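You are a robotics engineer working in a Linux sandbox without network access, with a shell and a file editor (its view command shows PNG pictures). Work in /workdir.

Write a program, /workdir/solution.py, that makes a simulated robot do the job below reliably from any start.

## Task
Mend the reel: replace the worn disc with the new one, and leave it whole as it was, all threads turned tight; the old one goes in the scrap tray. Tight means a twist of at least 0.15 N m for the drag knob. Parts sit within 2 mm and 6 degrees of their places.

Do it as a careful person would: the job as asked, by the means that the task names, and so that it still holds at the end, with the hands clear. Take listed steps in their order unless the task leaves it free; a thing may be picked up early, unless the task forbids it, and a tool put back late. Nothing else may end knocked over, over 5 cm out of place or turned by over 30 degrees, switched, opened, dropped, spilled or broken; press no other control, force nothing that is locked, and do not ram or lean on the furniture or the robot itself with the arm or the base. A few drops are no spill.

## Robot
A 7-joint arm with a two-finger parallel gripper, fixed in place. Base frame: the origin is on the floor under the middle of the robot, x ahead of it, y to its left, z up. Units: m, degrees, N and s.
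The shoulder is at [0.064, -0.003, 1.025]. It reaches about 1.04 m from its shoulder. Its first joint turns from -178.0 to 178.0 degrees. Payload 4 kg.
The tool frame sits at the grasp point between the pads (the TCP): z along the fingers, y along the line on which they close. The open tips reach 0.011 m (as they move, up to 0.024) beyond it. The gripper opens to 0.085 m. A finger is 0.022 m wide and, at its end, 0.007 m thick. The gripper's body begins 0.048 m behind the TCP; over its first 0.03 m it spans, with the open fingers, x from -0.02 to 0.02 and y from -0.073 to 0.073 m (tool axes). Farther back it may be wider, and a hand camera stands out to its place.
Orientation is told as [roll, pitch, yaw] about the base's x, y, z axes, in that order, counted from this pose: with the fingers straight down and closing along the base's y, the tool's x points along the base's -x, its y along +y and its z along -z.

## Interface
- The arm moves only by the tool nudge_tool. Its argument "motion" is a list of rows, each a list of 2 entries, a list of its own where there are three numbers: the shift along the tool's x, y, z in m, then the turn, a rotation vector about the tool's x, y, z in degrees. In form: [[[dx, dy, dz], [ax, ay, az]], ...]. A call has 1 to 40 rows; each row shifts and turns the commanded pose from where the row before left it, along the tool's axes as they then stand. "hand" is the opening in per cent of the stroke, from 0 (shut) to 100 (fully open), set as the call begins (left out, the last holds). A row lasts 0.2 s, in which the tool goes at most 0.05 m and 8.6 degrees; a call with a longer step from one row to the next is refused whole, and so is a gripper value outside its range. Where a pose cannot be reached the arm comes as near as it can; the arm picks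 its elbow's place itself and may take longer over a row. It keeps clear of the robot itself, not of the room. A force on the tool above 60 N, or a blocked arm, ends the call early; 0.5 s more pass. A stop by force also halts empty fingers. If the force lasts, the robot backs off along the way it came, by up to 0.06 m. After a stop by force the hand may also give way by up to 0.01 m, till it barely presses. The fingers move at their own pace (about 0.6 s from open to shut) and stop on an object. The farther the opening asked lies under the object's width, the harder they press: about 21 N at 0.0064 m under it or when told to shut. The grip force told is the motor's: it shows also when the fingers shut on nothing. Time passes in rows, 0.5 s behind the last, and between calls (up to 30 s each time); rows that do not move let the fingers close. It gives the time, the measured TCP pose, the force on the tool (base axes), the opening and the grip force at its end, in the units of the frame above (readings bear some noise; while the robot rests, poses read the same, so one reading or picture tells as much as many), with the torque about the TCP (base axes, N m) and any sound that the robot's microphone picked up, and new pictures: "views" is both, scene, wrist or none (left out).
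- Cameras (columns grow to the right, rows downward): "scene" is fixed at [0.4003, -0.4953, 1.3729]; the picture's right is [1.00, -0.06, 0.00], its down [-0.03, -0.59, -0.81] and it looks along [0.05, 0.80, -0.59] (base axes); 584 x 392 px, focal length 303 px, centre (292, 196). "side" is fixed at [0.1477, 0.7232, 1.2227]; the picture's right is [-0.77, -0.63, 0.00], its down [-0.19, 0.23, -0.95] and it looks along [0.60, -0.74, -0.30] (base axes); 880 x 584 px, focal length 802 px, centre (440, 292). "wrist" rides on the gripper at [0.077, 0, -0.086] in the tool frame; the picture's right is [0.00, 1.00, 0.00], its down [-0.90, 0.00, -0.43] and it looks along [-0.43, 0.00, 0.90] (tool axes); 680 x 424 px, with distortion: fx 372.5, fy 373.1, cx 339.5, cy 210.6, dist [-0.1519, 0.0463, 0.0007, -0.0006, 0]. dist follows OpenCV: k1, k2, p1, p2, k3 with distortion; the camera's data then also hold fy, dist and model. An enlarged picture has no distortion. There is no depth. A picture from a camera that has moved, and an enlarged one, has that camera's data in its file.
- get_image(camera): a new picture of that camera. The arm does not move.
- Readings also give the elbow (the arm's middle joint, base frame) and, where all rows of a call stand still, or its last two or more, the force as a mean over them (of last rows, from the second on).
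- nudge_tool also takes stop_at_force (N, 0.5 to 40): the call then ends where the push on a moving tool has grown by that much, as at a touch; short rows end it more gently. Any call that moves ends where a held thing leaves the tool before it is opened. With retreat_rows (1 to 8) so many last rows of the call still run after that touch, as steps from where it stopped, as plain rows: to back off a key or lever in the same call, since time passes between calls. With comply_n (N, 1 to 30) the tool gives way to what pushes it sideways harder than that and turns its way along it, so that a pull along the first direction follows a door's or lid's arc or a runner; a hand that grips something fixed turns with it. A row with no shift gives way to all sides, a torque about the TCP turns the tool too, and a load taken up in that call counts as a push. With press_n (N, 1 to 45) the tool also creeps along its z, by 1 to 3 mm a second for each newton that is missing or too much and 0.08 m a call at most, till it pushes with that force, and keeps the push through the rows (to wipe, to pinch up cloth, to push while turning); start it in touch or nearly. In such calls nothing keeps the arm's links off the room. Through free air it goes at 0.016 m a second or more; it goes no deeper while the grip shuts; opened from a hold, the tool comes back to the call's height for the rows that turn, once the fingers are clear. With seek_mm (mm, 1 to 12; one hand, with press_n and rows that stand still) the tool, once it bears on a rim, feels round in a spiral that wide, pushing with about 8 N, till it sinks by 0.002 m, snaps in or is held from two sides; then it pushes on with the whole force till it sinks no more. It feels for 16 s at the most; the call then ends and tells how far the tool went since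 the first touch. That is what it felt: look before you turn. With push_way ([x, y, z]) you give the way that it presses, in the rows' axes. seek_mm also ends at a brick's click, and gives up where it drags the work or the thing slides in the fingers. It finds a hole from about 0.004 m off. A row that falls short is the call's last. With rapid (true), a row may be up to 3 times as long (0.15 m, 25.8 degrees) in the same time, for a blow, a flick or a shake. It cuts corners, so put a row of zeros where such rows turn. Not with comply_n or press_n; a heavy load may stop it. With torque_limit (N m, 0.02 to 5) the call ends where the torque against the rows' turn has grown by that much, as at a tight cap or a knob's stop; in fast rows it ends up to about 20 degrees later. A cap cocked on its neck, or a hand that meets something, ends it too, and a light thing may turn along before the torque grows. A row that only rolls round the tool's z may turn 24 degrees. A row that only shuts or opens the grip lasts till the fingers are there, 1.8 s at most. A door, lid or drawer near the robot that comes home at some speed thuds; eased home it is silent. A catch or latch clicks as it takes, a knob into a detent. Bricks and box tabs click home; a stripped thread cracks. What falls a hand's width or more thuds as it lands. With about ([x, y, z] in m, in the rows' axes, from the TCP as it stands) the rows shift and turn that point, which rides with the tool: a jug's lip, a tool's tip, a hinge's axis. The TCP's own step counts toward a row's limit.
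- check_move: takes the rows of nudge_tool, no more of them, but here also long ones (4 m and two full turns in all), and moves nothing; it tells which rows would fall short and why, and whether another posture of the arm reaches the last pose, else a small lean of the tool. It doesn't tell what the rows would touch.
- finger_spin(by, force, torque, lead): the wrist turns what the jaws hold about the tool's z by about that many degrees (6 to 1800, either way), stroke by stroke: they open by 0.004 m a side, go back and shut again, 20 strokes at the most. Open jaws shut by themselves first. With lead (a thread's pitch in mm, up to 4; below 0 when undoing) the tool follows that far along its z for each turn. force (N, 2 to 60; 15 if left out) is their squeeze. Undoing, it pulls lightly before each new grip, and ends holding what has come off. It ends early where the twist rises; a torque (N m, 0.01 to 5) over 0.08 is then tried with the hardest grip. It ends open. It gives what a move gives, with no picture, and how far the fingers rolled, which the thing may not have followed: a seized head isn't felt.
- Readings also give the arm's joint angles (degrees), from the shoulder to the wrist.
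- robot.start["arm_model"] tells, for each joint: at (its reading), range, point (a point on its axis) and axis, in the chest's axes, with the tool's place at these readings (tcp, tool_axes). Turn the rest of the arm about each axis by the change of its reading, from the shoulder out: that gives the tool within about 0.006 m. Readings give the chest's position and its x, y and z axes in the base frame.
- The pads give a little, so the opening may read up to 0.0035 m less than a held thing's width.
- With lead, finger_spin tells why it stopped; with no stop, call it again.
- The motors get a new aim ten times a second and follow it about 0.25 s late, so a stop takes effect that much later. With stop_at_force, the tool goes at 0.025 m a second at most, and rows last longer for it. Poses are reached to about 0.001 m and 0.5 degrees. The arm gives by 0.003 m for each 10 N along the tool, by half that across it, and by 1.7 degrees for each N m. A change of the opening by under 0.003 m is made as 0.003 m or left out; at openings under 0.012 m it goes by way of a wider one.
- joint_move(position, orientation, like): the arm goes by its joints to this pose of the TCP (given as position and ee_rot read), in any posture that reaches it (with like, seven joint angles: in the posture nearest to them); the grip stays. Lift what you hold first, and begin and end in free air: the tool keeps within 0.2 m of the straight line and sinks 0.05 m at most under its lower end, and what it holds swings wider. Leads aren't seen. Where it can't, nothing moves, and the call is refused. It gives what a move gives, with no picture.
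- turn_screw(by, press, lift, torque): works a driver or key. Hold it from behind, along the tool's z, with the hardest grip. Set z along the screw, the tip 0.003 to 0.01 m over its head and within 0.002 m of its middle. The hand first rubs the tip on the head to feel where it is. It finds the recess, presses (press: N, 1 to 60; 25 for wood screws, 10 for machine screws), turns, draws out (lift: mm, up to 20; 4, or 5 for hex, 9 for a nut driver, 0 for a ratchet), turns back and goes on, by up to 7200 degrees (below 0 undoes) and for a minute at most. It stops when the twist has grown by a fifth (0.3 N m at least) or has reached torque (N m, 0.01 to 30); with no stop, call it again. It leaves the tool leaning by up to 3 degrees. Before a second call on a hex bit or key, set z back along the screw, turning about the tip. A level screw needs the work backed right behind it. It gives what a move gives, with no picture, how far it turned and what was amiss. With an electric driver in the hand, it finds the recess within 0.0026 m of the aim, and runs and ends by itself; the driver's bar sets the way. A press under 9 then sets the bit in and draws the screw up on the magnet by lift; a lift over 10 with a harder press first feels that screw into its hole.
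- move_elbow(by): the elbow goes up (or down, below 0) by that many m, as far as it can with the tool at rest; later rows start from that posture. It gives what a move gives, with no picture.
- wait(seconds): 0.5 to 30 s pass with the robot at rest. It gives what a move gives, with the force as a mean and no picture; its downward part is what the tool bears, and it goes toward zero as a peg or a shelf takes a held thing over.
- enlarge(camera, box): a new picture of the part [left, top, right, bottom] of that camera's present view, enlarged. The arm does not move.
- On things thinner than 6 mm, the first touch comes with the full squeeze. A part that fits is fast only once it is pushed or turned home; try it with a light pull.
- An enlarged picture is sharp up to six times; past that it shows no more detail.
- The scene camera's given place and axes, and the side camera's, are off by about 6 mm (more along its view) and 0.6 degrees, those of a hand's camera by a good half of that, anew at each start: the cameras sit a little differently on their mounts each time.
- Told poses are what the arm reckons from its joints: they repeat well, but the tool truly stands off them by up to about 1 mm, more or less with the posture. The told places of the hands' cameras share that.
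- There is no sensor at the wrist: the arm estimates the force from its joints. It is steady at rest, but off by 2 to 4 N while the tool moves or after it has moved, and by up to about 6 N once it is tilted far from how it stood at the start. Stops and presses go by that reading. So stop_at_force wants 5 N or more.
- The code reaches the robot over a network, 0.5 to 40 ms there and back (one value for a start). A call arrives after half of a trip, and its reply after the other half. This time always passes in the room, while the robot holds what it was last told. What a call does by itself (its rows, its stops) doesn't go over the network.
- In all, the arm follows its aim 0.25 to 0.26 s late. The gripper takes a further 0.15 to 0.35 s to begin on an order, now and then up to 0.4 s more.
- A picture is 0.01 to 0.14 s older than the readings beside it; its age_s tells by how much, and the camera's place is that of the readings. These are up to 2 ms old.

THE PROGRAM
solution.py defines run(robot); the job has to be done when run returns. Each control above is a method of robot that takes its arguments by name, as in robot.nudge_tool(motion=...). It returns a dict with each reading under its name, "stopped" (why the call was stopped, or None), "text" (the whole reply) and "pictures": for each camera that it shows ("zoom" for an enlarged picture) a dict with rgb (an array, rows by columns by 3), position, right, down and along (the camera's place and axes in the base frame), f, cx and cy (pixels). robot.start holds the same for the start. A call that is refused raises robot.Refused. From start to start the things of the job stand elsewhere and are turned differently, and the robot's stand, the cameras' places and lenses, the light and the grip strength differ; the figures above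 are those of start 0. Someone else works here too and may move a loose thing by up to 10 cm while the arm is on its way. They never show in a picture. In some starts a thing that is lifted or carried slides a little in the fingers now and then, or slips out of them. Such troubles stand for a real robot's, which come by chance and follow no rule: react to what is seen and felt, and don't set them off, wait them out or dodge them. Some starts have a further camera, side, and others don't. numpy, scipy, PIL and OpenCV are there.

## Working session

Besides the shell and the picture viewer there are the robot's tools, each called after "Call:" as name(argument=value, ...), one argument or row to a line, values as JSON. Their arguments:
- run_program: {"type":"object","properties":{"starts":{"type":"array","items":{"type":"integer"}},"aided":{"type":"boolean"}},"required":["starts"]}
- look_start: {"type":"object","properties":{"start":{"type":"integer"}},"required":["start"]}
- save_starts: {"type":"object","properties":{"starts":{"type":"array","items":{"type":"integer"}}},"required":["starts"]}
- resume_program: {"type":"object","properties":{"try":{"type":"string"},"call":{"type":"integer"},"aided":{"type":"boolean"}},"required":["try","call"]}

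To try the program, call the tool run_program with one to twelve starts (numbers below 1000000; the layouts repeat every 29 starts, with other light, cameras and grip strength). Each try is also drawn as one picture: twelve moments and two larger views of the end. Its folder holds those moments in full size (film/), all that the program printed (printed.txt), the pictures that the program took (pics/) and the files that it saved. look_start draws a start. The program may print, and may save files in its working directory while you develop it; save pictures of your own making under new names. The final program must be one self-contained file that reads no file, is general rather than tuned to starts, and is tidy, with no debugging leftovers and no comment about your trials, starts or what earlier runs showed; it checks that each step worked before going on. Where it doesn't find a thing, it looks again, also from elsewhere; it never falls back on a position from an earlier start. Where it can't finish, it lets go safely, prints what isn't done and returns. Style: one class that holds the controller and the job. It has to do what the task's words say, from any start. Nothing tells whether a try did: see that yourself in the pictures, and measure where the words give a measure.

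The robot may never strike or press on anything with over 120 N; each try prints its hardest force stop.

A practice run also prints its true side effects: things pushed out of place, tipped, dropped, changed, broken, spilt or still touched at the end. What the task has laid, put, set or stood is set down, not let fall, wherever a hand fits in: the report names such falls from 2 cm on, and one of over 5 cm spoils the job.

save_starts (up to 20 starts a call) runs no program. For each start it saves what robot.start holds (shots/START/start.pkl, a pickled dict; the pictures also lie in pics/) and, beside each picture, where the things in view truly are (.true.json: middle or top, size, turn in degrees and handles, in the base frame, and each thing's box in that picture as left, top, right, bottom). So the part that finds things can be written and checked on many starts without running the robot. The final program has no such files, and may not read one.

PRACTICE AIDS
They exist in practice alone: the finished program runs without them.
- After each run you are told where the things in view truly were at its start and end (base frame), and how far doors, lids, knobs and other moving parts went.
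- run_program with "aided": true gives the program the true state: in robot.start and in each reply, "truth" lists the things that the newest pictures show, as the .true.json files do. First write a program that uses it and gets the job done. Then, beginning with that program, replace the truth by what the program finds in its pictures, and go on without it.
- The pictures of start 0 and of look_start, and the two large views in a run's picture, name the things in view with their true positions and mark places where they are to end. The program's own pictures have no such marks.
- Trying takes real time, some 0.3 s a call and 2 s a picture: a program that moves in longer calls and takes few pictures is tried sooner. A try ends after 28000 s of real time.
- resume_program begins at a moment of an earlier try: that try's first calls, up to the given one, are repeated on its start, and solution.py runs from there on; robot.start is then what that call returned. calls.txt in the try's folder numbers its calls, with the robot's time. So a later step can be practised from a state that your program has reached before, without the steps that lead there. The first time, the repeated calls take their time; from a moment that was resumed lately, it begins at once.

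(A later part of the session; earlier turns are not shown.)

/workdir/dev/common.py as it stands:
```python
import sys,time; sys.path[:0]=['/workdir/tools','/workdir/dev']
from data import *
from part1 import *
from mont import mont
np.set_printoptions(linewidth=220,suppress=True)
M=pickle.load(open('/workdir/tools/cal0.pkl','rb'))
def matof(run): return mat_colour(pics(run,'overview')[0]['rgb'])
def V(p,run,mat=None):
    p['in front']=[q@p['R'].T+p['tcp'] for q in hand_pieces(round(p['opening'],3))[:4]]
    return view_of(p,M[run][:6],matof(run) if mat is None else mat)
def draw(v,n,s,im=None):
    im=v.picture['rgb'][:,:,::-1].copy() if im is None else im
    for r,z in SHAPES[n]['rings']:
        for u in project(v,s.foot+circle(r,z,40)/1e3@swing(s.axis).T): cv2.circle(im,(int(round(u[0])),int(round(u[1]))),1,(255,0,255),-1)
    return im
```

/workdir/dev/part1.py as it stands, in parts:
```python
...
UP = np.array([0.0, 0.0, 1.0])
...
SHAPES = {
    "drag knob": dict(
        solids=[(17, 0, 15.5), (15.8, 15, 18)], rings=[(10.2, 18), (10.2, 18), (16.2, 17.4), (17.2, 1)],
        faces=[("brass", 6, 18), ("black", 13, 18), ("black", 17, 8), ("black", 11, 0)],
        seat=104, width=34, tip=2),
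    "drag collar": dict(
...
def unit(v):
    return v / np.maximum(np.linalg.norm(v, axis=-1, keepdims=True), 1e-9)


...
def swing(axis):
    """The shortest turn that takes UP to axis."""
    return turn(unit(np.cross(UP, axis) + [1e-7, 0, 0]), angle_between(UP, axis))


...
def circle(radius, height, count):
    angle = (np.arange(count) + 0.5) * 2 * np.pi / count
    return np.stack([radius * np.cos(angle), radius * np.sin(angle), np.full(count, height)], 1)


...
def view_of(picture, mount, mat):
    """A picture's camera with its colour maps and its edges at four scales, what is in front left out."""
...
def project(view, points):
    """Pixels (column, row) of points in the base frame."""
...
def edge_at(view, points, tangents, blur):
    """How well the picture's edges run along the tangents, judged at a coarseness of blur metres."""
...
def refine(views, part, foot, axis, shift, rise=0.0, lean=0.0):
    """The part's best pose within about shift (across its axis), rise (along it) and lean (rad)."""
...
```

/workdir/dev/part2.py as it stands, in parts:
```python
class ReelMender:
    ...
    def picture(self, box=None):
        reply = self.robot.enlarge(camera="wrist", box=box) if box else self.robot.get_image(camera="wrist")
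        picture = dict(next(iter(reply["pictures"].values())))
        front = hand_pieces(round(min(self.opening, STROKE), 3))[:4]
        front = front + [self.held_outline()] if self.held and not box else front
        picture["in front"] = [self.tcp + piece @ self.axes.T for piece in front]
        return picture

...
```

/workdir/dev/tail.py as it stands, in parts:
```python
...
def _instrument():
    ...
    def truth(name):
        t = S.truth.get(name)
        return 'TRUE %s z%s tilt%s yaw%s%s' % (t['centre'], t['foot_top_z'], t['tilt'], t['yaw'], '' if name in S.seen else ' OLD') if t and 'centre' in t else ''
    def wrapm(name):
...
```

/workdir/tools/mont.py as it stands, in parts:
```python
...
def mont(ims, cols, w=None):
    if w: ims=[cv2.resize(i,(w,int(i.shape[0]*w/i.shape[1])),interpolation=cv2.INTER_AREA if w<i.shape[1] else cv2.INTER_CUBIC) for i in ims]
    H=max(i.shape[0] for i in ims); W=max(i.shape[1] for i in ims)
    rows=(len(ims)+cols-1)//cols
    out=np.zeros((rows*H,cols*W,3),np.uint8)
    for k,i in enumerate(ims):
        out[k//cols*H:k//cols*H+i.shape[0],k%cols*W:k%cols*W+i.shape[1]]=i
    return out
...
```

```bash
cd /workdir; sed -n 250,490p runs/010_start14/log.txt | cut -c1-220; sed -n 278,298p dev/part2.py
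```

```text
 401.6       #122 pic d029
 401.6     = spot_on_spindle foot[609.9, 199.5, 774.9] tilt0.0 s0.00 
 401.6     = spot_on_bench foot[458.9, 310.1, 729.9] tilt0.0 s0.86 
 401.6   = find foot[458.9, 310.1, 729.9] tilt0.0 s0.86 h-180 TRUE [0.459, 0.31, 0.756] z[0.73, 0.783] tilt0 yaw-90.0
 401.6   fetch line spool foot[458.9, 310.1, 729.9] tilt0.0 s0.86 h-180
 401.6     pick line spool foot[458.9, 310.1, 729.9] tilt0.0 s0.86 h-180
 401.6       = plan_grasp ([458.9, 310.1, 788.4],yl[-180.0, 0.0, 0.0]) 
 403.1         #123 [458.6, 310.2, 843.5] [0, 0, 180] o47.4 F [1.1, 1.3, 0.5] j3 8 j7 -31 
 403.1         #124 pic d030
 403.1       . refine foot[459.1, 309.5, 729.9] tilt0.0 s0.70
 406.1         #125 [459.9, 309.3, 788.5] [0, 0, 180] o47.4 F [1.6, 2.7, 0.8] j3 7 j7 -31 
 407.3         #126 [460.0, 309.4, 788.4] [0, 0, 180] o34.0 F [1.7, 2.5, 0.7] j3 7 j7 -31 
 408.4         #127 [459.5, 308.8, 800.1] [0, 0, 180] o34.0 F [0.9, 1.9, -3.3] j3 7 j7 -31 
 408.4   aim 180.0000
 411.3       #128 [612.3, 200.5, 915.2] [0, 0, -180] o34.0 F [1.5, 2.0, -0.8] j3 8 j7 -15 
 411.3         #129 pic d031
 411.3       . refine foot[611.3, 200.1, 856.7] tilt0.2 s0.25
 411.3       . refine foot[599.1, 208.1, 856.8] tilt16.5 s0.21
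 411.3     !! check_held RuntimeError('the line spool does not sit well in the fingers')
 411.3   !! aim RuntimeError('the line spool does not sit well in the fingers')
 411.3 !! put_on RuntimeError('the line spool does not sit well in the fingers')
 411.3 let_go
 412.6     #130 [612.2, 200.8, 927.9] [0, 0, -180] o34.0 F [0.8, 1.9, -2.2] j3 8 j7 -15 
 412.6   park
 412.6     = parking_spot [459.9, 309.5, 729.9] 
 415.3       #131 [460.2, 308.6, 801.9] [0, 0, -180] o34.0 F [0.7, 2.9, -1.8] j3 8 j7 -30 
 415.3     set_down 0.0300
 417.8         #132 [461.2, 309.4, 788.2] [0, 0, -180] o34.0 F [1.0, 0.8, 0.4] j3 8 j7 -30 STOP
 418.9         #133 [461.2, 309.5, 788.2] [0, 0, -180] o47.7 F [0.8, 0.9, 0.9] j3 8 j7 -30 
 420.4         #134 [460.5, 308.7, 838.0] [0, 0, -180] o47.7 F [1.2, 2.8, -1.1] j3 8 j7 -31 
 421.5     #135 [460.4, 308.6, 838.1] [0, 0, -180] o61.4 F [1.0, 2.7, -0.9] j3 8 j7 -31 
 423.0     #136 [460.4, 309.0, 888.2] [0, 0, -180] o61.4 F [0.8, 1.3, -0.9] j3 9 j7 -32 
 423.0 put_on line spool
 423.0   find line spool
 424.0       #137 [459.7, 309.2, 903.8] [0, 0, 180] o85.1 F [1.4, 1.1, -1.2] j3 9 j7 -32 
 424.0       #138 pic d032
 424.0     = spot_on_spindle foot[609.9, 199.5, 774.9] tilt0.0 s0.00 
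 424.0     = spot_on_bench foot[459.7, 309.6, 729.9] tilt0.0 s0.88 
 424.0   = find foot[459.7, 309.6, 729.9] tilt0.0 s0.88 h-180 TRUE [0.46, 0.31, 0.756] z[0.73, 0.783] tilt0 yaw-90.0
 424.0   fetch line spool foot[459.7, 309.6, 729.9] tilt0.0 s0.88 h-180
 424.0     pick line spool foot[459.7, 309.6, 729.9] tilt0.0 s0.88 h-180
 424.0       = plan_grasp ([459.7, 309.6, 788.4],yl[-180.0, 0.0, 0.0]) 
 425.6         #139 [459.9, 309.9, 844.0] [0, 0, 180] o47.4 F [0.9, 2.3, 0.8] j3 8 j7 -32 
 425.6         #140 pic d033
 425.6       . refine foot[460.5, 310.0, 729.9] tilt0.0 s0.70
 428.6         #141 [460.1, 310.2, 789.0] [0, 0, -180] o47.4 F [1.5, 1.9, 0.8] j3 7 j7 -30 
 429.7         #142 [460.1, 310.1, 788.8] [0, 0, -180] o34.0 F [1.6, 2.3, 0.7] j3 7 j7 -30 
 430.9         #143 [459.6, 310.4, 801.3] [0, 0, -180] o34.0 F [1.1, 1.8, -2.7] j3 7 j7 -31 
 430.9   aim 180.0000
 433.6       #144 [609.9, 200.1, 916.1] [0, 0, -180] o34.0 F [1.4, 2.3, -2.0] j3 8 j7 -15 
 433.6         #145 pic d034
 433.6       . refine foot[610.5, 200.0, 857.2] tilt0.1 s0.24
 433.6       . refine foot[613.0, 199.8, 857.5] tilt3.6 s0.31
 433.6     !! check_held RuntimeError('the line spool does not sit well in the fingers')
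 433.6   !! aim RuntimeError('the line spool does not sit well in the fingers')
 433.6 !! put_on RuntimeError('the line spool does not sit well in the fingers')
 433.6 let_go
 434.9     #146 [610.0, 199.3, 928.5] [0, 0, -180] o34.0 F [1.9, 2.3, -2.1] j3 8 j7 -15 
 434.9   park
 434.9     = parking_spot [459.9, 309.5, 729.9] 
 437.4       #147 [459.8, 310.2, 802.2] [0, 0, -180] o34.0 F [1.3, 0.8, -1.6] j3 8 j7 -30 
 437.4     set_down 0.0300
 440.0         #148 [460.0, 310.4, 788.9] [0, 0, -180] o34.0 F [0.1, 1.7, 0.0] j3 7 j7 -30 STOP
 441.1         #149 [460.0, 310.4, 788.9] [0, 0, 180] o47.7 F [-0.5, 1.6, 0.1] j3 8 j7 -30 
 442.6         #150 [459.5, 309.7, 839.2] [0, 0, 180] o47.7 F [1.2, 1.1, -0.5] j3 8 j7 -31 
 443.7     #151 [459.6, 309.7, 839.3] [0, 0, 180] o61.4 F [1.2, 1.1, -0.5] j3 8 j7 -31 
 445.2     #152 [460.0, 310.2, 888.9] [0, 0, 180] o61.4 F [1.3, 1.1, -0.1] j3 9 j7 -32 
 445.2 put_on line spool
 445.2   find line spool
 446.1       #153 [460.2, 309.9, 904.4] [0, 0, -180] o85.1 F [2.2, 1.2, -1.8] j3 9 j7 -32 
 446.1       #154 pic d035
 446.1     = spot_on_spindle foot[609.9, 199.5, 774.9] tilt0.0 s0.00 
 446.1     = spot_on_bench foot[460.0, 310.5, 729.9] tilt0.0 s0.87 
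 446.1   = find foot[460.0, 310.5, 729.9] tilt0.0 s0.87 h0 TRUE [0.46, 0.311, 0.756] z[0.73, 0.783] tilt0 yaw-90.0
 446.1   fetch line spool foot[460.0, 310.5, 729.9] tilt0.0 s0.87 h0
 446.1     pick line spool foot[460.0, 310.5, 729.9] tilt0.0 s0.87 h0
 446.1       = plan_grasp ([460.0, 310.5, 788.4],yl[180.0, 0.0, 0.0]) 
 447.7         #155 [460.1, 310.6, 843.4] [0, 0, 180] o47.4 F [1.0, 2.8, 0.3] j3 8 j7 -32 
 447.7         #156 pic d036
 447.7       . refine foot[459.9, 310.3, 729.9] tilt0.0 s0.72
 450.7         #157 [459.9, 310.6, 787.9] [0, 0, -180] o47.4 F [1.1, 1.8, 0.2] j3 7 j7 -31 
 451.8         #158 [459.9, 310.6, 788.0] [0, 0, -180] o34.0 F [1.4, 1.9, 0.3] j3 7 j7 -31 
 452.9         #159 [460.0, 310.3, 800.6] [0, 0, -180] o34.0 F [0.7, 0.8, -1.3] j3 8 j7 -31 
 452.9   aim 180.0000
 455.6       #160 [610.3, 199.3, 915.2] [0, 0, 180] o34.0 F [-0.6, 1.2, -0.1] j3 8 j7 -15 
 455.6         #161 pic d037
 455.6       . refine foot[611.3, 199.2, 857.1] tilt0.3 s0.27
 455.6       . refine foot[610.0, 199.8, 856.7] tilt1.7 s0.31
 455.6     !! check_held RuntimeError('the line spool does not sit well in the fingers')
 455.6   !! aim RuntimeError('the line spool does not sit well in the fingers')
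 455.6 !! put_on RuntimeError('the line spool does not sit well in the fingers')
 455.6 let_go
 456.9     #162 [609.9, 199.5, 928.1] [0, 0, 180] o34.0 F [-0.3, 2.1, -3.1] j3 8 j7 -16 
 456.9   park
 456.9     = parking_spot [459.9, 309.5, 729.9] 
 459.4       #163 [459.5, 308.5, 800.9] [0, 0, -180] o34.0 F [2.0, 1.4, -1.0] j3 7 j7 -32 
 459.4     set_down 0.0300
 462.0         #164 [459.9, 309.6, 787.9] [0, 0, -180] o34.0 F [0.6, 2.0, 0.7] j3 7 j7 -31 STOP
 463.1         #165 [459.5, 309.1, 787.9] [0, 0, -180] o47.7 F [0.6, 3.0, 0.5] j3 7 j7 -31 
 464.6         #166 [459.5, 309.0, 838.3] [0, 0, -180] o47.7 F [1.9, 1.7, -0.5] j3 7 j7 -32 
 465.7     #167 [459.5, 309.0, 838.3] [0, 0, -180] o61.4 F [1.9, 1.6, -0.5] j3 7 j7 -32 
 467.2     #168 [459.7, 309.5, 888.7] [0, 0, -180] o61.4 F [0.4, 1.9, 0.4] j3 7 j7 -33 
 467.2 put_on line spool
 467.2   find line spool
 468.6       #169 [459.6, 309.7, 903.8] [0, 0, 180] o85.1 F [0.4, 2.4, -1.5] j3 8 j7 -33 
 468.6       #170 pic d038
 468.6     = spot_on_spindle foot[609.9, 199.5, 774.9] tilt0.0 s0.00 
 468.6     = spot_on_bench foot[459.6, 308.9, 729.9] tilt0.0 s0.82 
 468.6   = find foot[459.6, 308.9, 729.9] tilt0.0 s0.82 h-180 TRUE [0.46, 0.309, 0.756] z[0.73, 0.783] tilt0 yaw-90.0
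 468.6   fetch line spool foot[459.6, 308.9, 729.9] tilt0.0 s0.82 h-180
 468.6     pick line spool foot[459.6, 308.9, 729.9] tilt0.0 s0.82 h-180
 468.6       = plan_grasp ([459.6, 308.9, 788.4],yl[-180.0, 0.0, 0.0]) 
 470.2         #171 [459.4, 308.8, 843.3] [0, 0, -180] o47.4 F [1.8, 2.4, 1.3] j3 7 j7 -32 
 470.2         #172 pic d039
 470.2       . refine foot[460.3, 308.7, 729.9] tilt0.0 s0.71
 473.0         #173 [460.9, 308.6, 789.3] [0, 0, -180] o47.4 F [1.0, 1.7, -0.1] j3 6 j7 -32 
 474.1         #174 [460.8, 308.5, 789.1] [0, 0, -180] o34.0 F [0.5, 1.7, 0.4] j3 6 j7 -32 
 475.2         #175 [461.1, 308.8, 801.7] [0, 0, -180] o34.0 F [0.0, 2.4, -1.9] j3 6 j7 -32 
 475.2   aim 180.0000
 477.9       #176 [610.2, 197.8, 915.1] [0, 0, 180] o34.0 F [2.3, 3.2, -1.0] j3 7 j7 -16 
 477.9         #177 pic d040
 477.9       . refine foot[610.8, 198.6, 855.9] tilt0.4 s0.26
 477.9       . refine foot[610.5, 197.0, 852.8] tilt2.2 s0.41
 477.9     held foot[609.5, 198.3, 855.9] tilt0.4 s-1.00 -> foot[610.5, 197.0, 852.8] tilt2.2 s-1.00 TRUE [0.609, 0.198, 0.88] z[0.853, 0.907] tilt1 yaw-92.0
 478.9       #178 [611.5, 199.4, 911.7] [-1, -2, -180] o34.0 F [1.4, 2.2, -1.5] j3 6 j7 -15 
 484.6     #179 [612.4, 199.0, 839.6] [-1, -2, -180] o34.0 F [0.0, 1.4, 3.7] j3 5 j7 -14 
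 486.1     #180 [612.4, 199.0, 839.6] [-1, -2, -180] o47.7 F [0.7, 1.8, 0.1] j3 5 j7 -14 
 487.6     #181 [612.8, 197.7, 885.8] [-1, -2, -180] o47.4 F [0.4, 0.7, -0.4] j3 5 j7 -14 
 487.6   find line spool
 488.5       #182 [611.3, 198.0, 905.8] [0, 0, -180] o85.1 F [0.2, 1.9, -0.5] j3 6 j7 -15 
 488.5       #183 pic d041
 488.5     = spot_on_spindle foot[609.9, 199.5, 777.3] tilt0.0 s0.67 
 488.5     = spot_on_bench foot[575.6, 244.5, 786.2] tilt0.0 s0.00 
 488.5   = find foot[609.9, 199.5, 777.3] tilt0.0 s0.67 h-3 TRUE [0.61, 0.2, 0.804] z[0.778, 0.831] tilt0 yaw-92.0
 488.5 put_on drag collar
 488.5   find drag collar
 491.0       #184 [567.9, 348.8, 903.1] [0, 0, -180] o85.1 F [2.0, 2.3, 0.1] j3 6 j7 -31 
 491.0       #185 pic d042
 491.0     = spot_on_spindle foot[609.9, 199.5, 828.8] tilt0.0 s0.02 
 491.0     = spot_on_bench foot[567.0, 348.0, 729.9] tilt0.0 s0.95 
 491.0   = find foot[567.0, 348.0, 729.9] tilt0.0 s0.95 TRUE [0.567, 0.348, 0.736] z[0.73, 0.742] tilt0 yaw-106.0
 491.0   fetch drag collar foot[567.0, 348.0, 729.9] tilt0.0 s0.95
 491.0     pick drag collar foot[567.0, 348.0, 729.9] tilt0.0 s0.95
 491.0       = plan_grasp ([567.0, 348.0, 754.9],yl[180.0, 0.0, 0.0]) 
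 492.8         #186 [566.5, 348.9, 810.7] [0, 0, -180] o42.5 F [0.6, 2.6, 0.6] j3 6 j7 -31 
 492.8         #187 pic d043
 492.8       . refine foot[567.1, 348.2, 729.9] tilt0.0 s0.84
 495.8         #188 [566.6, 347.2, 754.3] [0, 0, -180] o42.5 F [1.5, 2.0, 0.7] j3 5 j7 -30 
 497.1         #189 [566.7, 347.1, 754.3] [0, 0, -180] o26.6 F [1.5, 2.3, -0.2] j3 5 j7 -30 
 498.2         #190 [566.3, 347.2, 766.3] [0, 0, -180] o26.6 F [0.5, 1.9, 0.0] j3 5 j7 -30 
 498.2   aim 180
 499.6       #191 [580.8, 296.5, 837.4] [0, 0, -180] o17.0 F [1.6, 2.4, 0.4] j3 5 j7 -26 STOP stopped in row 4: the held thing left the tool; the commanded pose is now the measured one
 499.6   !! aim RuntimeError('the drag collar slipped from the fingers')
 499.6 !! put_on RuntimeError('the drag collar slipped from the fingers')
 499.6 let_go
 500.7     #192 [580.8, 296.6, 837.5] [0, 0, -180] o31.1 F [1.4, 2.7, 0.3] j3 5 j7 -26 
 502.2     #193 [581.1, 295.7, 887.7] [0, 0, -180] o31.1 F [0.8, 2.0, -0.5] j3 5 j7 -26 
 502.2 put_on drag collar
 502.2   find drag collar
 503.6       #194 [581.3, 298.5, 904.4] [0, 0, 180] o85.1 F [0.3, 1.5, -1.5] j3 5 j7 -26 
 503.6       #195 pic d044
 503.6     = spot_on_spindle foot[609.9, 199.5, 830.0] tilt0.0 s0.02 
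 503.6     = spot_on_bench foot[568.1, 338.5, 729.9] tilt0.0 s0.92 
 503.6   = find foot[568.1, 338.5, 729.9] tilt0.0 s0.92 TRUE [0.569, 0.338, 0.736] z[0.73, 0.742] tilt0 yaw-108.0
 503.6   fetch drag collar foot[568.1, 338.5, 729.9] tilt0.0 s0.92
 503.6     pick drag collar foot[568.1, 338.5, 729.9] tilt0.0 s0.92
 503.6       = plan_grasp ([568.1, 338.5, 754.9],yl[180.0, 0.0, 0.0]) 
 505.6         #196 [568.0, 337.6, 809.7] [0, 0, 180] o42.2 F [0.9, 2.2, 0.0] j3 5 j7 -30 
 505.6         #197 pic d045
 505.6       . refine foot[568.6, 338.6, 729.9] tilt0.0 s0.88
 508.4         #198 [568.5, 339.1, 755.2] [0, 0, 180] o42.2 F [0.4, 3.6, 0.2] j3 5 j7 -30 
 509.5         #199 [568.9, 339.2, 755.1] [0, 0, 180] o26.6 F [0.5, 2.7, 0.7] j3 5 j7 -30 
 510.6         #200 [568.5, 338.6, 767.1] [0, 0, 180] o26.6 F [0.9, 1.7, -0.9] j3 5 j7 -30 
 510.6   aim 180
 513.1       #201 [610.4, 200.4, 882.1] [0, 0, -180] o26.3 F [0.7, 1.2, -0.3] j3 5 j7 -17 
 513.1         #202 pic d046
 513.1       . refine foot[610.9, 199.9, 856.9] tilt0.2 s0.48
 513.1       . refine foot[609.4, 199.8, 855.3] tilt2.1 s0.61
 513.1     held foot[610.1, 199.9, 856.9] tilt0.2 s-1.00 -> foot[609.4, 199.8, 855.3] tilt2.1 s-1.00 TRUE [0.611, 0.201, 0.863] z[0.857, 0.869] tilt0 yaw-108.0
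 514.0       #203 [610.1, 199.3, 876.7] [-1, 2, -180] o26.3 F [-0.5, 1.1, 0.3] j3 4 j7 -16 
 516.7     #204 [610.1, 199.5, 847.9] [-1, 2, -180] o26.3 F [-2.1, 0.8, 7.4] j3 4 j7 -16 
 518.0     #205 [609.9, 199.5, 847.8] [-1, 2, -180] o42.2 F [0.3, 1.8, 1.1] j3 4 j7 -16 
 519.5     #206 [608.7, 197.3, 894.0] [-1, 2, -180] o42.2 F [0.5, 2.5, 0.3] j3 4 j7 -16 
 519.5   find drag collar
 520.9       #207 [610.0, 199.6, 905.4] [0, 0, -180] o85.1 F [0.3, 3.8, -0.6] j3 4 j7 -17 
 520.9       #208 pic d047
 520.9     = spot_on_spindle foot[609.9, 199.5, 820.4] tilt0.0 s0.68 
 520.9     = spot_on_bench foot[557.5, 195.2, 831.3] tilt0.0 s0.00 
 520.9   = find foot[609.9, 199.5, 820.4] tilt0.0 s0.68 TRUE [0.611, 0.2, 0.828] z[0.822, 0.834] tilt0 yaw-108.0
 520.9 screw_on drag knob
 520.9   find drag knob
 523.5       #209 [439.1, 200.3, 904.9] [0, 0, -180] o85.1 F [1.5, 2.6, 0.7] j3 4 j7 -25 
 523.5       #210 pic d048
 523.5     = spot_on_spindle foot[609.9, 199.5, 830.9] tilt0.0 s0.00 
 523.5     = spot_on_bench foot[439.5, 199.5, 729.9] tilt0.0 s0.94 
 523.5   = find foot[439.5, 199.5, 729.9] tilt0.0 s0.94 TRUE [0.44, 0.199, 0.739] z[0.73, 0.748] tilt0 yaw88.0
 523.5   fetch drag knob foot[439.5, 199.5, 729.9] tilt0.0 s0.94
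 523.5     pick drag knob foot[439.5, 199.5, 729.9] tilt0.0 s0.94
 523.5       = plan_grasp ([439.5, 199.5, 755.9],yl[180.0, 0.0, 0.0]) 
 525.4         #211 [438.7, 198.8, 810.9] [0, 0, -180] o48.5 F [0.1, 1.4, -0.4] j3 3 j7 -24 
 525.4         #212 pic d049
 525.4       . refine foot[439.7, 199.2, 729.9] tilt0.0 s0.88
 528.4         #213 [440.6, 199.1, 755.4] [0, 0, -180] o48.5 F [0.6, 1.0, 0.9] j3 2 j7 -23 
 529.5         #214 [440.7, 199.2, 756.5] [0, 0, -180] o34.0 F [1.7, 1.1, 2.7] j3 2 j7 -24 
 530.6         #215 [440.2, 199.1, 768.3] [0, 0, -180] o34.0 F [0.1, 1.4, -1.4] j3 2 j7 -24 
 530.6   aim 270
 533.9       #216 [610.1, 199.3, 884.1] [0, 0, -90] o34.0 F [0.0, 1.7, 0.7] j3 -21 j7 58 
 533.9         #217 pic d050
 533.9       . refine foot[610.3, 198.2, 857.5] tilt0.2 s0.76
 533.9       . refine foot[610.1, 195.8, 855.1] tilt1.8 s0.82
 533.9     held foot[610.1, 198.4, 857.5] tilt0.2 s-1.00 -> foot[610.3, 198.2, 857.5] tilt0.2 s-1.00 TRUE [0.61, 0.199, 0.867] z[0.858, 0.876] tilt0 yaw178.0
 534.8       #218 [609.7, 200.9, 875.6] [0, 0, -90] o34.0 F [-0.2, 2.2, 0.3] j3 -21 j7 58 
 537.2     #219 [610.0, 200.6, 866.4] [0, 0, -90] o34.0 F [2.6, 1.2, 0.4] j3 -21 j7 58 STOP
 543.2     #220 [609.1, 198.7, 865.7] [0, 0, 54] o34.0 F [-0.3, -1.4, 4.8] j3 31 j7 -128 
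 544.8     #221 [609.1, 198.6, 865.6] [0, 0, 54] o48.1 F [2.2, 1.9, -0.4] j3 31 j7 -128 
 546.3     #222 [609.1, 201.5, 912.1] [0, 0, 54] o48.1 F [0.0, 2.4, -1.5] j3 32 j7 -130 
 546.3   find drag knob
 550.2       #223 [610.5, 199.8, 907.0] [0, 0, -180] o85.1 F [0.7, 1.0, 0.0] j3 2 j7 -18 
 550.2       #224 pic d051
 550.2     = spot_on_spindle foot[609.9, 199.5, 839.0] tilt0.0 s0.90 
 550.2     = spot_on_bench foot[506.5, -52.5, 751.4] tilt0.0 s0.00 
 550.2   = find foot[609.9, 199.5, 839.0] tilt0.0 s0.90 TRUE [0.61, 0.2, 0.848] z[0.839, 0.857] tilt0 yaw-38.0
 551.4     #225 [609.4, 199.3, 901.8] [0, 0, 180] o48.1 F [1.9, 2.3, -0.6] j3 2 j7 -19 
 553.5     #226 [610.1, 199.2, 864.8] [0, 0, 180] o48.1 F [0.6, 2.0, 0.8] j3 2 j7 -18 
 617.5     #227 [610.1, 199.7, 863.5] [0, -1, 20] o50.0 F [1.1, 1.3, 0.2] j3 38 j7 -159  fingers rolled: 880.0 strokes: 6
 618.4     #228 [609.6, 199.8, 862.8] [0, 0, 20] o50.0 F [2.3, 1.6, 0.7] j3 38 j7 -159 
 678.0     #229 [610.1, 199.8, 860.9] [0, -1, 10] o49.2 F [1.5, 2.5, 0.2] j3 40 j7 -168  fingers rolled: 730.0 strokes: 5
 678.7     #230 [610.5, 199.5, 861.4] [0, 0, 10] o49.2 F [1.8, 2.9, -0.1] j3 40 j7 -168 
 719.8     #231 [609.9, 199.4, 860.2] [0, 0, 102] o50.0 F [1.6, 0.4, -0.6] j3 18 j7 -87 STOP fingers rolled: 312.0 strokes: 4 stopped: the twist at the wrist rose to the torque asked for
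 721.0     #232 [609.9, 199.4, 860.2] [0, 0, 102] o64.0 F [1.6, 0.4, -0.6] j3 18 j7 -87 
 722.5     #233 [610.7, 199.2, 910.9] [0, 0, 102] o64.0 F [0.9, 2.7, 0.4] j3 19 j7 -88 
 725.2       #234 [608.9, 200.0, 893.4] [0, 0, -180] o0.0 F [1.7, 2.8, 0.2] j3 0 j7 -19 
 728.2       #235 [608.7, 199.8, 875.8] [0, 0, -180] o0.0 F [0.1, 0.8, 0.5] j3 0 j7 -19 STOP
 729.3       #236 [609.0, 199.5, 896.3] [0, 0, -180] o0.0 F [0.5, 1.9, 0.3] j3 0 j7 -19 
 729.3   = touch_knob 0.8518 
 730.6   #237 [608.8, 199.6, 955.7] [0, 0, -180] o0.0 F [1.8, 1.8, -0.4] j3 0 j7 -19 
        self.find_tray(chain(views[:2], self.look_round(self.base)))
        disc = max((self.spot_on_bench(view, NEW_DISC) for view in views[:2]), key=lambda pose: pose.score)
        self.places[NEW_DISC.name] = disc
        if disc.score < CLEAR:
            self.find(NEW_DISC)
        self.map_floor(views)

    def stack_at(self, base):
        self.base = base
        for part in (KNOB, COLLAR, SPOOL, PLATE, WORN_DISC):
            self.places[part.name] = Record(foot=base + UP * part.seat, axis=UP)

    def calibrate(self):
        """Fit the camera's mount and the knob's place to views from all round and to one touch."""
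        rise = UP * (KNOB.seat + KNOB.height)
        views, sightings = [], []

        def solve(touched):
            def misfit(x):
                cameras = [camera_of(view.picture, x[:6]) for view in views]
                error = np.array([(x[6:] - camera.origin) @ camera.axes for camera in cameras]) - sightings
```

```bash
cd /workdir; cat tools/mont.py; cd runs/010_start14; python3 ../../tools/mont.py /workdir/view/a.png 3 600 d023.png d027.png d031.png d040.png d046.png d050.png; python3 -c "
import cv2; print(cv2.imread('d023.png').shape)"; cat printed.txt; ls | grep -v '^d0'
```

```text
import sys, cv2, numpy as np
def mont(ims, cols, w=None):
    if w: ims=[cv2.resize(i,(w,int(i.shape[0]*w/i.shape[1])),interpolation=cv2.INTER_AREA if w<i.shape[1] else cv2.INTER_CUBIC) for i in ims]
    H=max(i.shape[0] for i in ims); W=max(i.shape[1] for i in ims)
    rows=(len(ims)+cols-1)//cols
    out=np.zeros((rows*H,cols*W,3),np.uint8)
    for k,i in enumerate(ims):
        out[k//cols*H:k//cols*H+i.shape[0],k%cols*W:k%cols*W+i.shape[1]]=i
    return out
if __name__=='__main__':
    out,cols,w=sys.argv[1],int(sys.argv[2]),int(sys.argv[3])
    ims=[]
    for f in sys.argv[4:]:
        i=cv2.imread(f); cv2.putText(i,f[-32:],(4,16),0,0.5,(0,255,255),1); ims.append(i)
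    cv2.imwrite(out,mont(ims,cols,w))
(423, 680, 3)
Setback in the step 'take off the drag collar': the drag collar slipped from the fingers.
Setback in the step 'put on the line spool': the line spool does not sit well in the fingers.
Setback in the step 'put on the line spool': the line spool does not sit well in the fingers.
Setback in the step 'put on the line spool': the line spool does not sit well in the fingers.
Setback in the step 'put on the drag collar': the drag collar slipped from the fingers.
The reel is mended.
calls.txt
film
film.png
floor.pkl
log.txt
pics
printed.txt
solution.py
```

View /workdir/view/a.png

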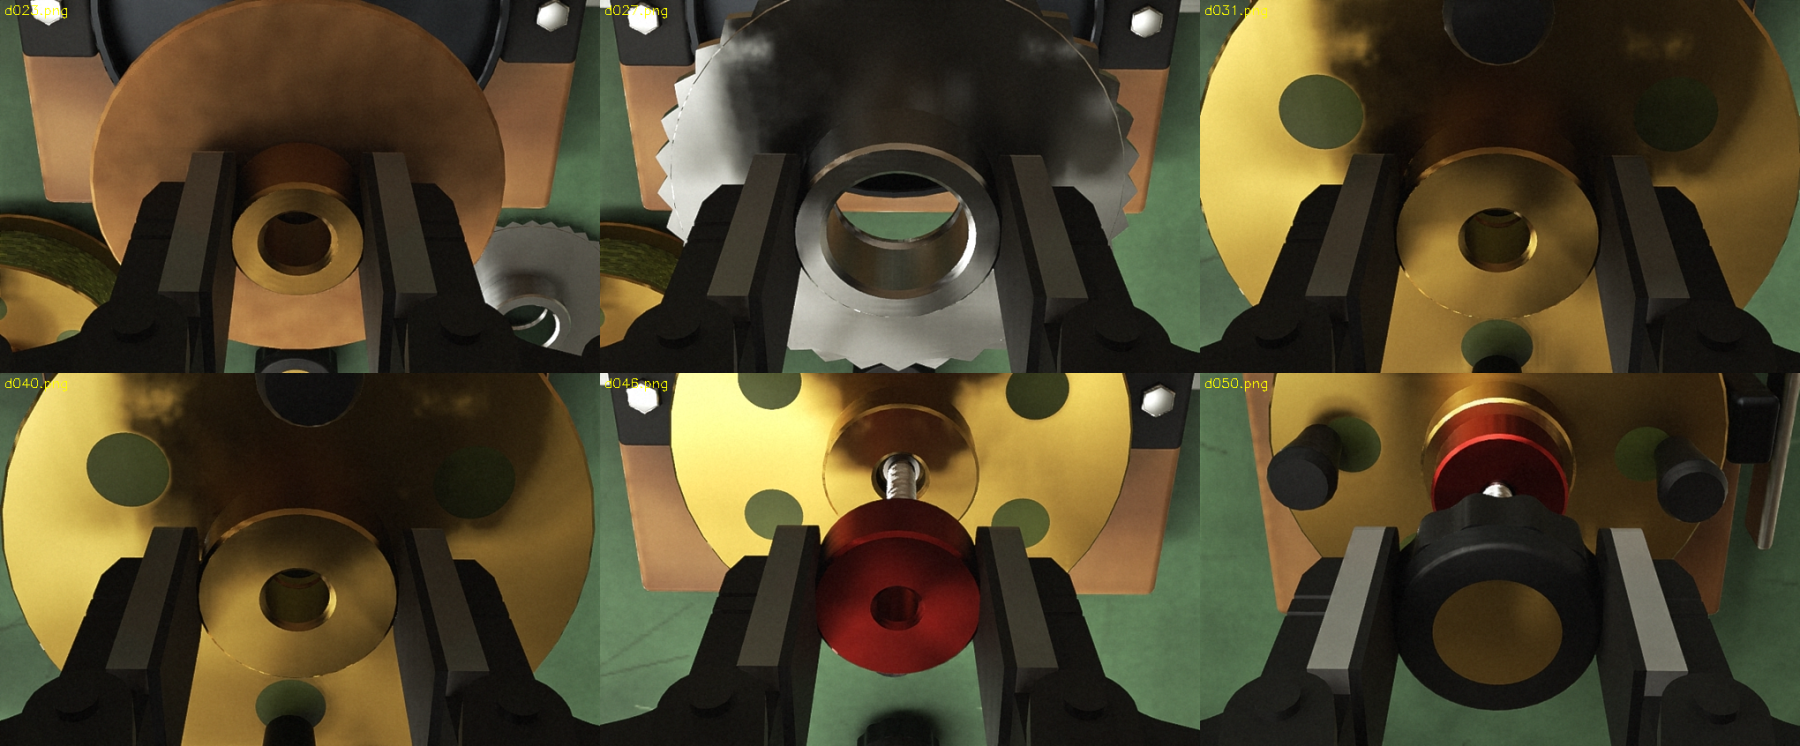

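```bash
cd /workdir; cat > dev/lg.py <<'E'
import sys,pickle,time; sys.path[:0]=['/workdir/tools','/workdir/dev']
from part1 import *
from mont import mont
np.set_printoptions(linewidth=220,suppress=True)
def load(run,n):
    f='/workdir/runs/%s/d%03d'%(run,n)
    p=pickle.load(open(f+'.pkl','rb')); p['rgb']=cv2.imread(f+'.png')[:,:,::-1].copy()
    s=Record(**p['state']); return view_of(p,s.mount,s.mat),s,p['truth']
def draw(v,n,s,im=None,col=(255,0,255)):
    im=v.picture['rgb'][:,:,::-1].copy() if im is None else im
    for r,z in SHAPES[n]['rings']:
        for u in project(v,s.foot+circle(r,z,40)/1e3@swing(s.axis).T): cv2.circle(im,(int(round(u[0])),int(round(u[1]))),1,col,-1)
    return im
def heldpose(s): return Record(foot=s.tcp+s.axes@s.held.foot,axis=s.axes@s.held.axis)
E
cat > dev/t6.py <<'E'
from lg import *
ims=[]
for n in (23,27,31,34,46,50):
    v,s,t=load('010_start14',n); h=heldpose(s); part=s.held.part
    B=swing(h.axis).T
    rs=np.arange(2,19,0.05); zs=part.height*1e3+np.arange(3,-5,-0.1)
    ring=circle(1,0,90); tan=unit(np.cross(UP,ring))
    def mp(foot):
        out=np.zeros((len(zs),len(rs)))
        for i,z in enumerate(zs):
            P=foot+(rs[:,None,None]*ring+[0,0,z])/1e3@B
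            out[i]=edge_at(v,P,np.broadcast_to(tan@B,P.shape),0.0001).mean(1)
        return out
    best=max(((np.sort(mp(h.foot+s.axes[:,1]*d).ravel())[-30:].mean(),d) for d in np.arange(-0.001,0.0011,0.0001)))
    m=mp(h.foot+s.axes[:,1]*best[1])
    from scipy.ndimage import maximum_filter
    pk=np.argwhere((m==maximum_filter(m,5))&(m>0.3))
    print(n,part.name,'dy %.1f'%(best[1]*1e3),'held',np.round(s.held.foot*1e3,1),[(round(rs[j],2),round(zs[i],1),round(m[i,j],2)) for i,j in pk])
    im=cv2.resize(np.clip(m*255,0,255).astype(np.uint8),(850,400),interpolation=cv2.INTER_NEAREST); ims.append(cv2.applyColorMap(im,cv2.COLORMAP_JET))
cv2.imwrite('/workdir/view/a.png',mont(ims,2))
E
cd dev; python3 t6.py | sed 's/np.float64//g'
```

```text
23 new disc dy -0.4 held [ 0.5  0.7 29.2] [((2.8), (20.5), (0.31)), ((5.2), (19.9), (0.45)), ((3.45), (19.8), (0.3)), ((5.75), (19.2), (0.51)), ((4.15), (18.9), (0.33)), ((6.3), (18.4), (0.88)), ((10.25), (18.4), (0.69)), ((11.0), (17.7), (0.57)), ((5.35), (17.3), (0.87)), ((10.75), (17.3), (0.46)), ((10.1), (16.1), (0.3)), ((9.8), (15.6), (0.31)), ((8.5), (15.5), (0.35)), ((3.9), (14.9), (0.31)), ((9.2), (14.7), (0.43)), ((8.4), (13.4), (0.35))]
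27 ratchet plate dy 0.0 held [ 0.1  0.2 29.3] [((10.6), (19.0), (0.43)), ((11.05), (18.4), (0.38)), ((12.7), (18.1), (0.3)), ((12.2), (17.1), (0.74)), ((12.4), (16.7), (0.8)), ((16.15), (16.7), (0.64)), ((11.75), (16.5), (0.35)), ((16.95), (16.1), (0.55)), ((11.35), (15.7), (0.87)), ((3.8), (14.9), (0.3)), ((14.65), (13.9), (0.36)), ((15.45), (13.1), (0.37)), ((13.9), (12.6), (0.33)), ((14.65), (11.7), (0.33))]
31 line spool dy 0.5 held [-1.3  0.1 58.5] [((4.45), (47.8), (0.38)), ((4.95), (47.1), (0.42)), ((5.2), (46.7), (0.41)), ((3.55), (46.6), (0.38)), ((5.6), (46.2), (0.43)), ((4.05), (45.9), (0.3)), ((16.25), (45.5), (0.59)), ((6.35), (45.2), (0.97)), ((16.1), (45.2), (0.61)), ((4.75), (45.0), (0.36)), ((16.8), (44.3), (0.51)), ((5.3), (44.2), (0.71)), ((16.15), (43.0), (0.31)), ((15.9), (42.6), (0.32)), ((15.75), (42.3), (0.31)), ((4.15), (42.0), (0.33))]
34 line spool dy 0.1 held [ 0.5  0.4 58.9] [((4.5), (47.5), (0.37)), ((4.85), (47.1), (0.4)), ((3.2), (46.9), (0.35)), ((5.1), (46.7), (0.46)), ((3.45), (46.5), (0.36)), ((3.65), (46.3), (0.37)), ((5.45), (46.2), (0.49)), ((4.0), (45.8), (0.35)), ((16.3), (45.3), (0.59)), ((6.35), (45.0), (0.96)), ((16.15), (44.9), (0.62)), ((4.8), (44.8), (0.34)), ((16.95), (44.4), (0.52)), ((16.8), (44.1), (0.5)), ((5.35), (43.9), (0.7)), ((16.2), (42.9), (0.31)), ((4.65), (42.4), (0.3)), ((15.9), (42.4), (0.32))]
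46 drag collar dy -0.1 held [-0.3  0.5 25.2] [((11.85), (13.5), (0.34)), ((3.3), (13.0), (0.36)), ((12.45), (12.8), (0.35)), ((3.5), (12.7), (0.4)), ((2.4), (11.8), (0.31)), ((13.35), (11.5), (0.63)), ((4.4), (11.4), (0.93)), ((14.05), (10.6), (0.53)), ((3.55), (10.0), (0.6)), ((2.7), (8.9), (0.33))]
50 drag knob dy 0.3 held [-1.1 -0.  26.6] [((14.1), (19.8), (0.33)), ((10.85), (19.6), (0.31)), ((14.45), (19.5), (0.31)), ((14.8), (19.1), (0.36)), ((10.05), (18.2), (1.09)), ((15.6), (18.2), (0.66)), ((16.1), (17.5), (0.68)), ((17.9), (15.4), (0.36)), ((13.25), (14.4), (0.36)), ((13.9), (13.7), (0.34))]
```

View /workdir/view/a.png

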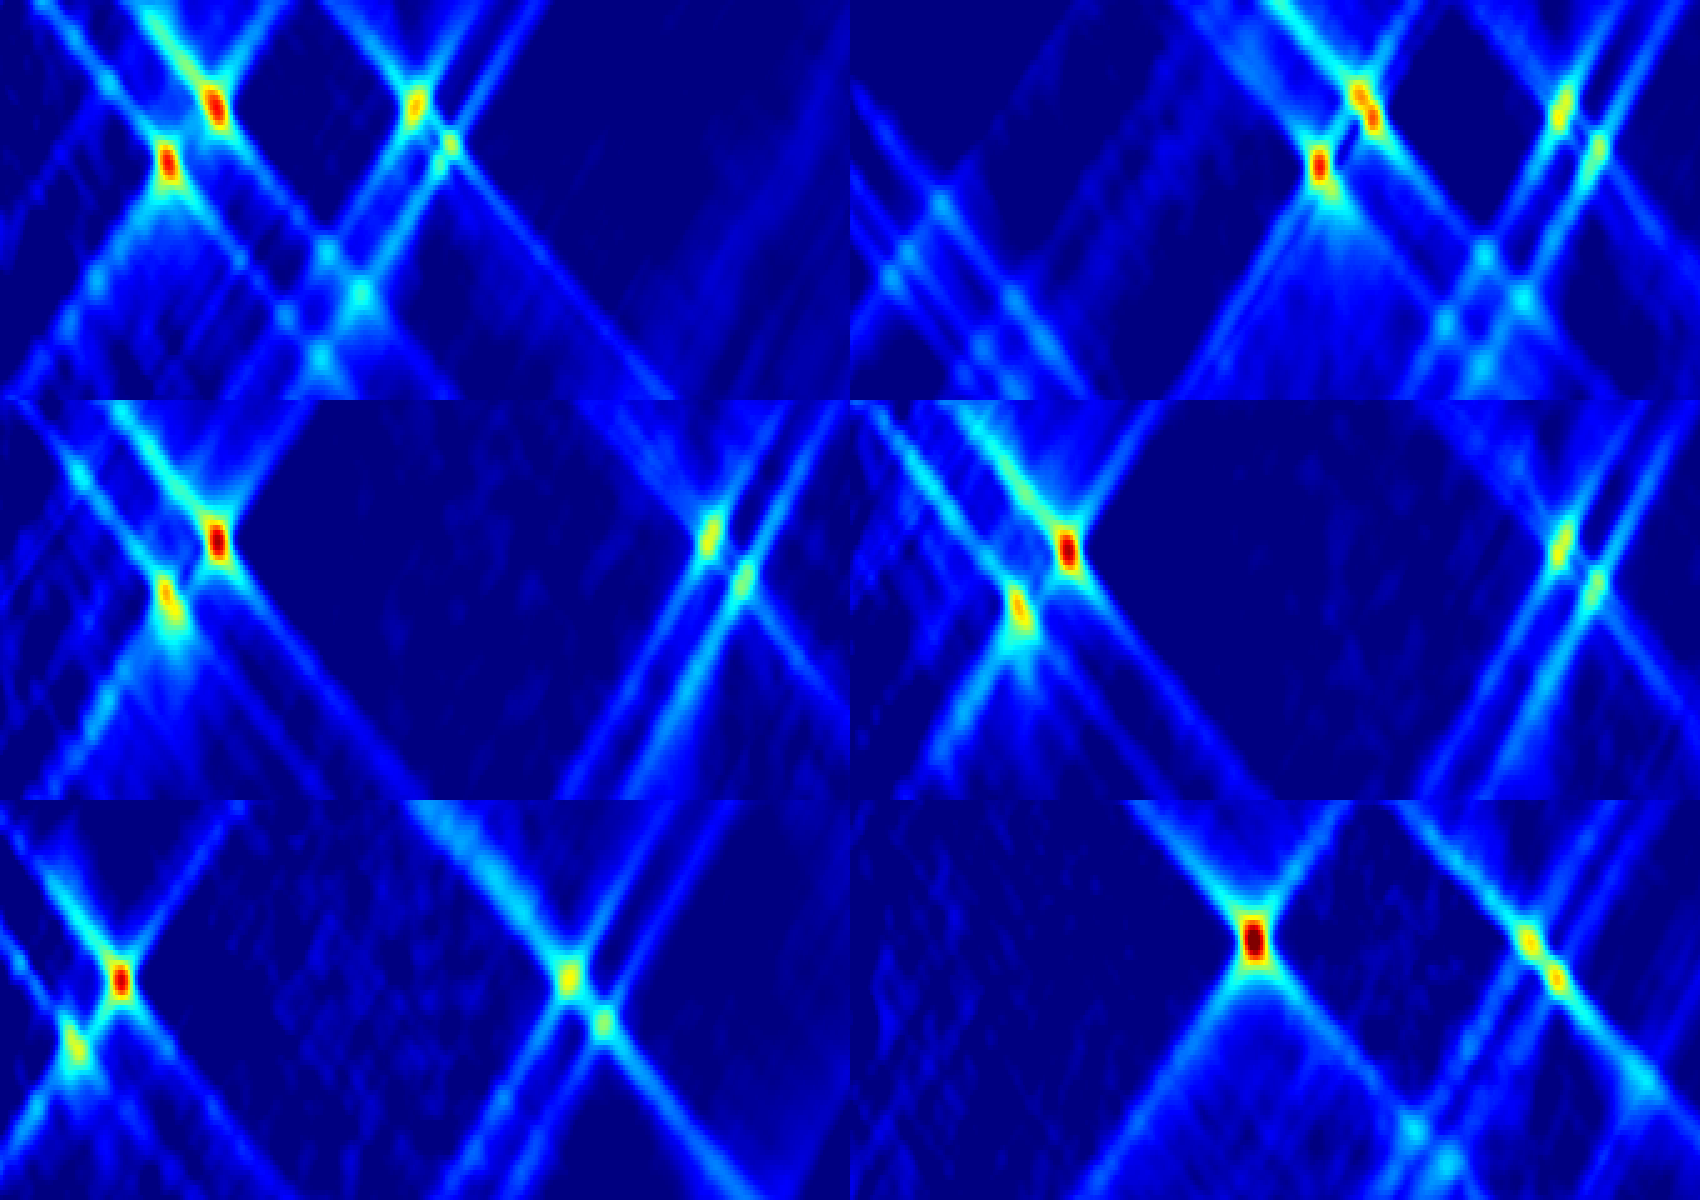

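```bash
cd /workdir; cat > dev/t7.py <<'E'
from lg import *
from scipy.ndimage import maximum_filter
import part1
def mouth(b,h,t): return [(b,t-1),(b+1,t),(h-0.7,t),(h,t-0.7)]
MO={'new disc':mouth(5.35,11,17.5),'ratchet plate':mouth(11.35,17,16),'line spool':mouth(5.35,17,45),'drag collar':mouth(3.35,14,12),'drag knob':[(10,18),(10,18),(15.5,18),(16,17.4)]}
for k in MO: SHAPES[k]=dict(SHAPES[k],rings=MO[k],faces=SHAPES[k]['faces'][:1],smooth=1)
for n in (23,27,31,34,37,40,46,50):
    v,s,t=load('010_start14',n); h=heldpose(s); part=s.held.part
    a=refine([v],part,h.foot,h.axis,0.0015); b=refine([v],part,a.foot,a.axis,0.002,0.003,0.06)
    print(n,part.name,np.round(h.foot*1e3,1),np.round(a.foot*1e3,1),'%.2f'%a.score,np.round(b.foot*1e3,1),np.round(np.degrees(b.axis[:2]-h.axis[:2]),1),'%.2f'%b.score,t[part.name]['centre'],t[part.name]['foot_top_z'])
    B=swing(b.axis).T
    rs=np.arange(13,part.radius*1e3+2,0.1); zs=np.arange(part.height*1e3-3,-1,-0.1)
    ring=circle(1,0,60); tan=unit(np.cross(UP,ring))
    m=np.zeros((len(zs),len(rs)))
    for i,z in enumerate(zs):
        P=b.foot+(rs[:,None,None]*ring+[0,0,z])/1e3@B
        m[i]=edge_at(v,P,np.broadcast_to(tan@B,P.shape),0.0001).mean(1)
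    pk=np.argwhere((m==maximum_filter(m,5))); pk=sorted(pk,key=lambda q:-m[q[0],q[1]])[:4]
    print('    ',[(round(rs[j],2),round(zs[i],1),round(m[i,j],2)) for i,j in pk])
E
cd dev; python3 t7.py | sed 's/np.float64//g'; cat t5.py
```

```text
23 new disc [609.1 198.9 858.2] [608.5 199.2 858.2] 0.64 [606.7 199.1 856.7] [2.1 0.3] 0.70 [0.609, 0.2, 0.867] [0.858, 0.876]
     [((37.0), (0.9), (0.52)), ((36.6), (2.2), (0.31)), ((36.2), (4.7), (0.31)), ((36.9), (3.6), (0.25))]
27 ratchet plate [610.8 198.6 858.2] [610.2 198.5 858.2] 0.56 [611.8 198.7 859.9] [-1.5 -0.4] 0.57 [0.61, 0.199, 0.866] [0.858, 0.874]
     [((15.6), (12.4), (0.41)), ((14.8), (13.0), (0.35)), ((14.8), (11.2), (0.33)), ((14.1), (11.9), (0.32))]
31 line spool [611.2 200.5 856.7] [611.  200.1 856.7] 0.68 [609.7 200.5 855.9] [ 0.8 -0.5] 0.70 [0.611, 0.201, 0.884] [0.857, 0.91]
     [((15.9), (42.0), (0.28)), ((15.2), (40.8), (0.23)), ((13.0), (36.3), (0.22)), ((14.6), (39.7), (0.21))]
34 line spool [610.2 200.  857.2] [610.2 199.9 857.2] 0.64 [608.8 200.6 856.1] [ 0.7 -1. ] 0.64 [0.61, 0.2, 0.884] [0.858, 0.911]
     [((15.8), (41.9), (0.29)), ((13.0), (36.6), (0.22)), ((16.9), (33.2), (0.2)), ((14.6), (41.8), (0.2))]
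37 line spool [610.4 199.3 857.1] [610.9 199.2 857.1] 0.60 [605.7 196.4 852.7] [2.5 4. ] 0.52 [0.61, 0.2, 0.884] [0.857, 0.91]
     [((13.1), (35.5), (0.27)), ((16.3), (42.0), (0.23)), ((16.7), (30.7), (0.22)), ((18.4), (34.8), (0.2))]
40 line spool [609.5 198.3 855.9] [611.3 197.9 855.9] 0.54 [606.3 198.4 851.3] [ 2.1 -0.8] 0.72 [0.609, 0.198, 0.88] [0.853, 0.907]
     [((15.9), (42.0), (0.27)), ((15.5), (41.2), (0.27)), ((18.6), (41.9), (0.22)), ((14.8), (42.0), (0.21))]
46 drag collar [610.1 199.9 856.9] [610.5 199.9 856.9] 0.66 [608.  199.8 854.1] [2.7 0.9] 0.61 [0.611, 0.201, 0.863] [0.857, 0.869]
     [((14.8), (1.4), (0.36)), ((14.4), (0.3), (0.35)), ((15.8), (8.4), (0.3)), ((15.4), (9.0), (0.3))]
50 drag knob [610.1 198.4 857.5] [610.4 198.2 857.5] 0.86 [610.3 198.2 857.6] [0.2 0.6] 0.86 [0.61, 0.199, 0.867] [0.858, 0.876]
     [((13.2), (14.2), (0.39)), ((17.9), (15.0), (0.32)), ((17.6), (15.0), (0.31)), ((13.9), (13.7), (0.3))]
from common import *
import collections
res=collections.defaultdict(list)
for run in RUNS:
    mat=matof(run); o=pics(run,'overview')[0]; v=V(o,run,mat); k=foot(o,'drag knob')
    v0=view_of(o,np.zeros(6),mat)
    s=search([v0],REEL,np.array([.6,0,0]),.7,.68,.9)
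    t=o['truth']['scrap tray']; tr=search_tray(v,k,.7,.73); d=search([v],NEW_DISC,k,.6,.73,.73)
    C=[V(p,run,mat) for p in pics(run,'cal')]; c=k+M[run][6:9]*FLAT
    print(run[-7:],'reel',np.round((s.foot-k+[0,0,.056])*1e3),'%.2f'%s.score,'tray',np.round((tr.middle-(t.get('centre') or t['top']))[:2]*1e3,1),round(wrap(2*(tr.heading-t.get('yaw',0)))/2,1),'%.2f'%tr.score,'disc %.2f'%d.score,
      'foot',heading_of(C,REEL_FOOT,c*FLAT+UP*.73),'handles',heading_of(C[1:2],HANDLES,c*FLAT+UP*.778),'tray2',[round(search_tray(V(p,run,mat),tr.middle,.15,.73).score,2) for p in pics(run,'tray')+pics(run,'put_worn_disc')+pics(run,'over_drag_collar')[:1]])
    if run not in RUNS[3::2]: continue
    for p in pics(run,'over_*')+pics(run,'mounted_*')+pics(run,'bare'):
        v=V(p,run,mat); on=gap(p['tcp'],c)<.005
        for n,P in list(PARTS.items())[:6]:
            t=p['truth'].get(n); here=t and 'centre' in t and gap(foot(p,n),c)<.003
            if on:
                s=search([v],P,c,.003,.73+P.seat-.002,.73+SPINDLE_TOP)
                top=here and p['tag'].endswith(n)
                res[n,'spindle','top' if top else 'under' if here else 'no'].append(round(s.score,2))
                if top: res[n,'spindle','dz'].append(round((s.foot[2]-.73-P.seat)*1e3,1))
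            elif p['tag'].startswith('over'):
                s=search([v],P,p['tcp'],.3,.73,.73); ok=t and 'centre' in t and gap(s.foot,foot(p,n))<.01
                res[n,'bench',('centre' if p['tag'].endswith(n) else 'side') if ok else 'no'].append(round(s.score,2))
for k in sorted(res): print(k,sorted(res[k])[-12:] if k[2] in('no','under') else sorted(res[k]))/workdir/dev/part1.py:291: RuntimeWarning: invalid value encountered in divide
  edge_weight=edge_weight / edge_weight.sum(1, keepdims=True) / shape.get("smooth", 1),
```

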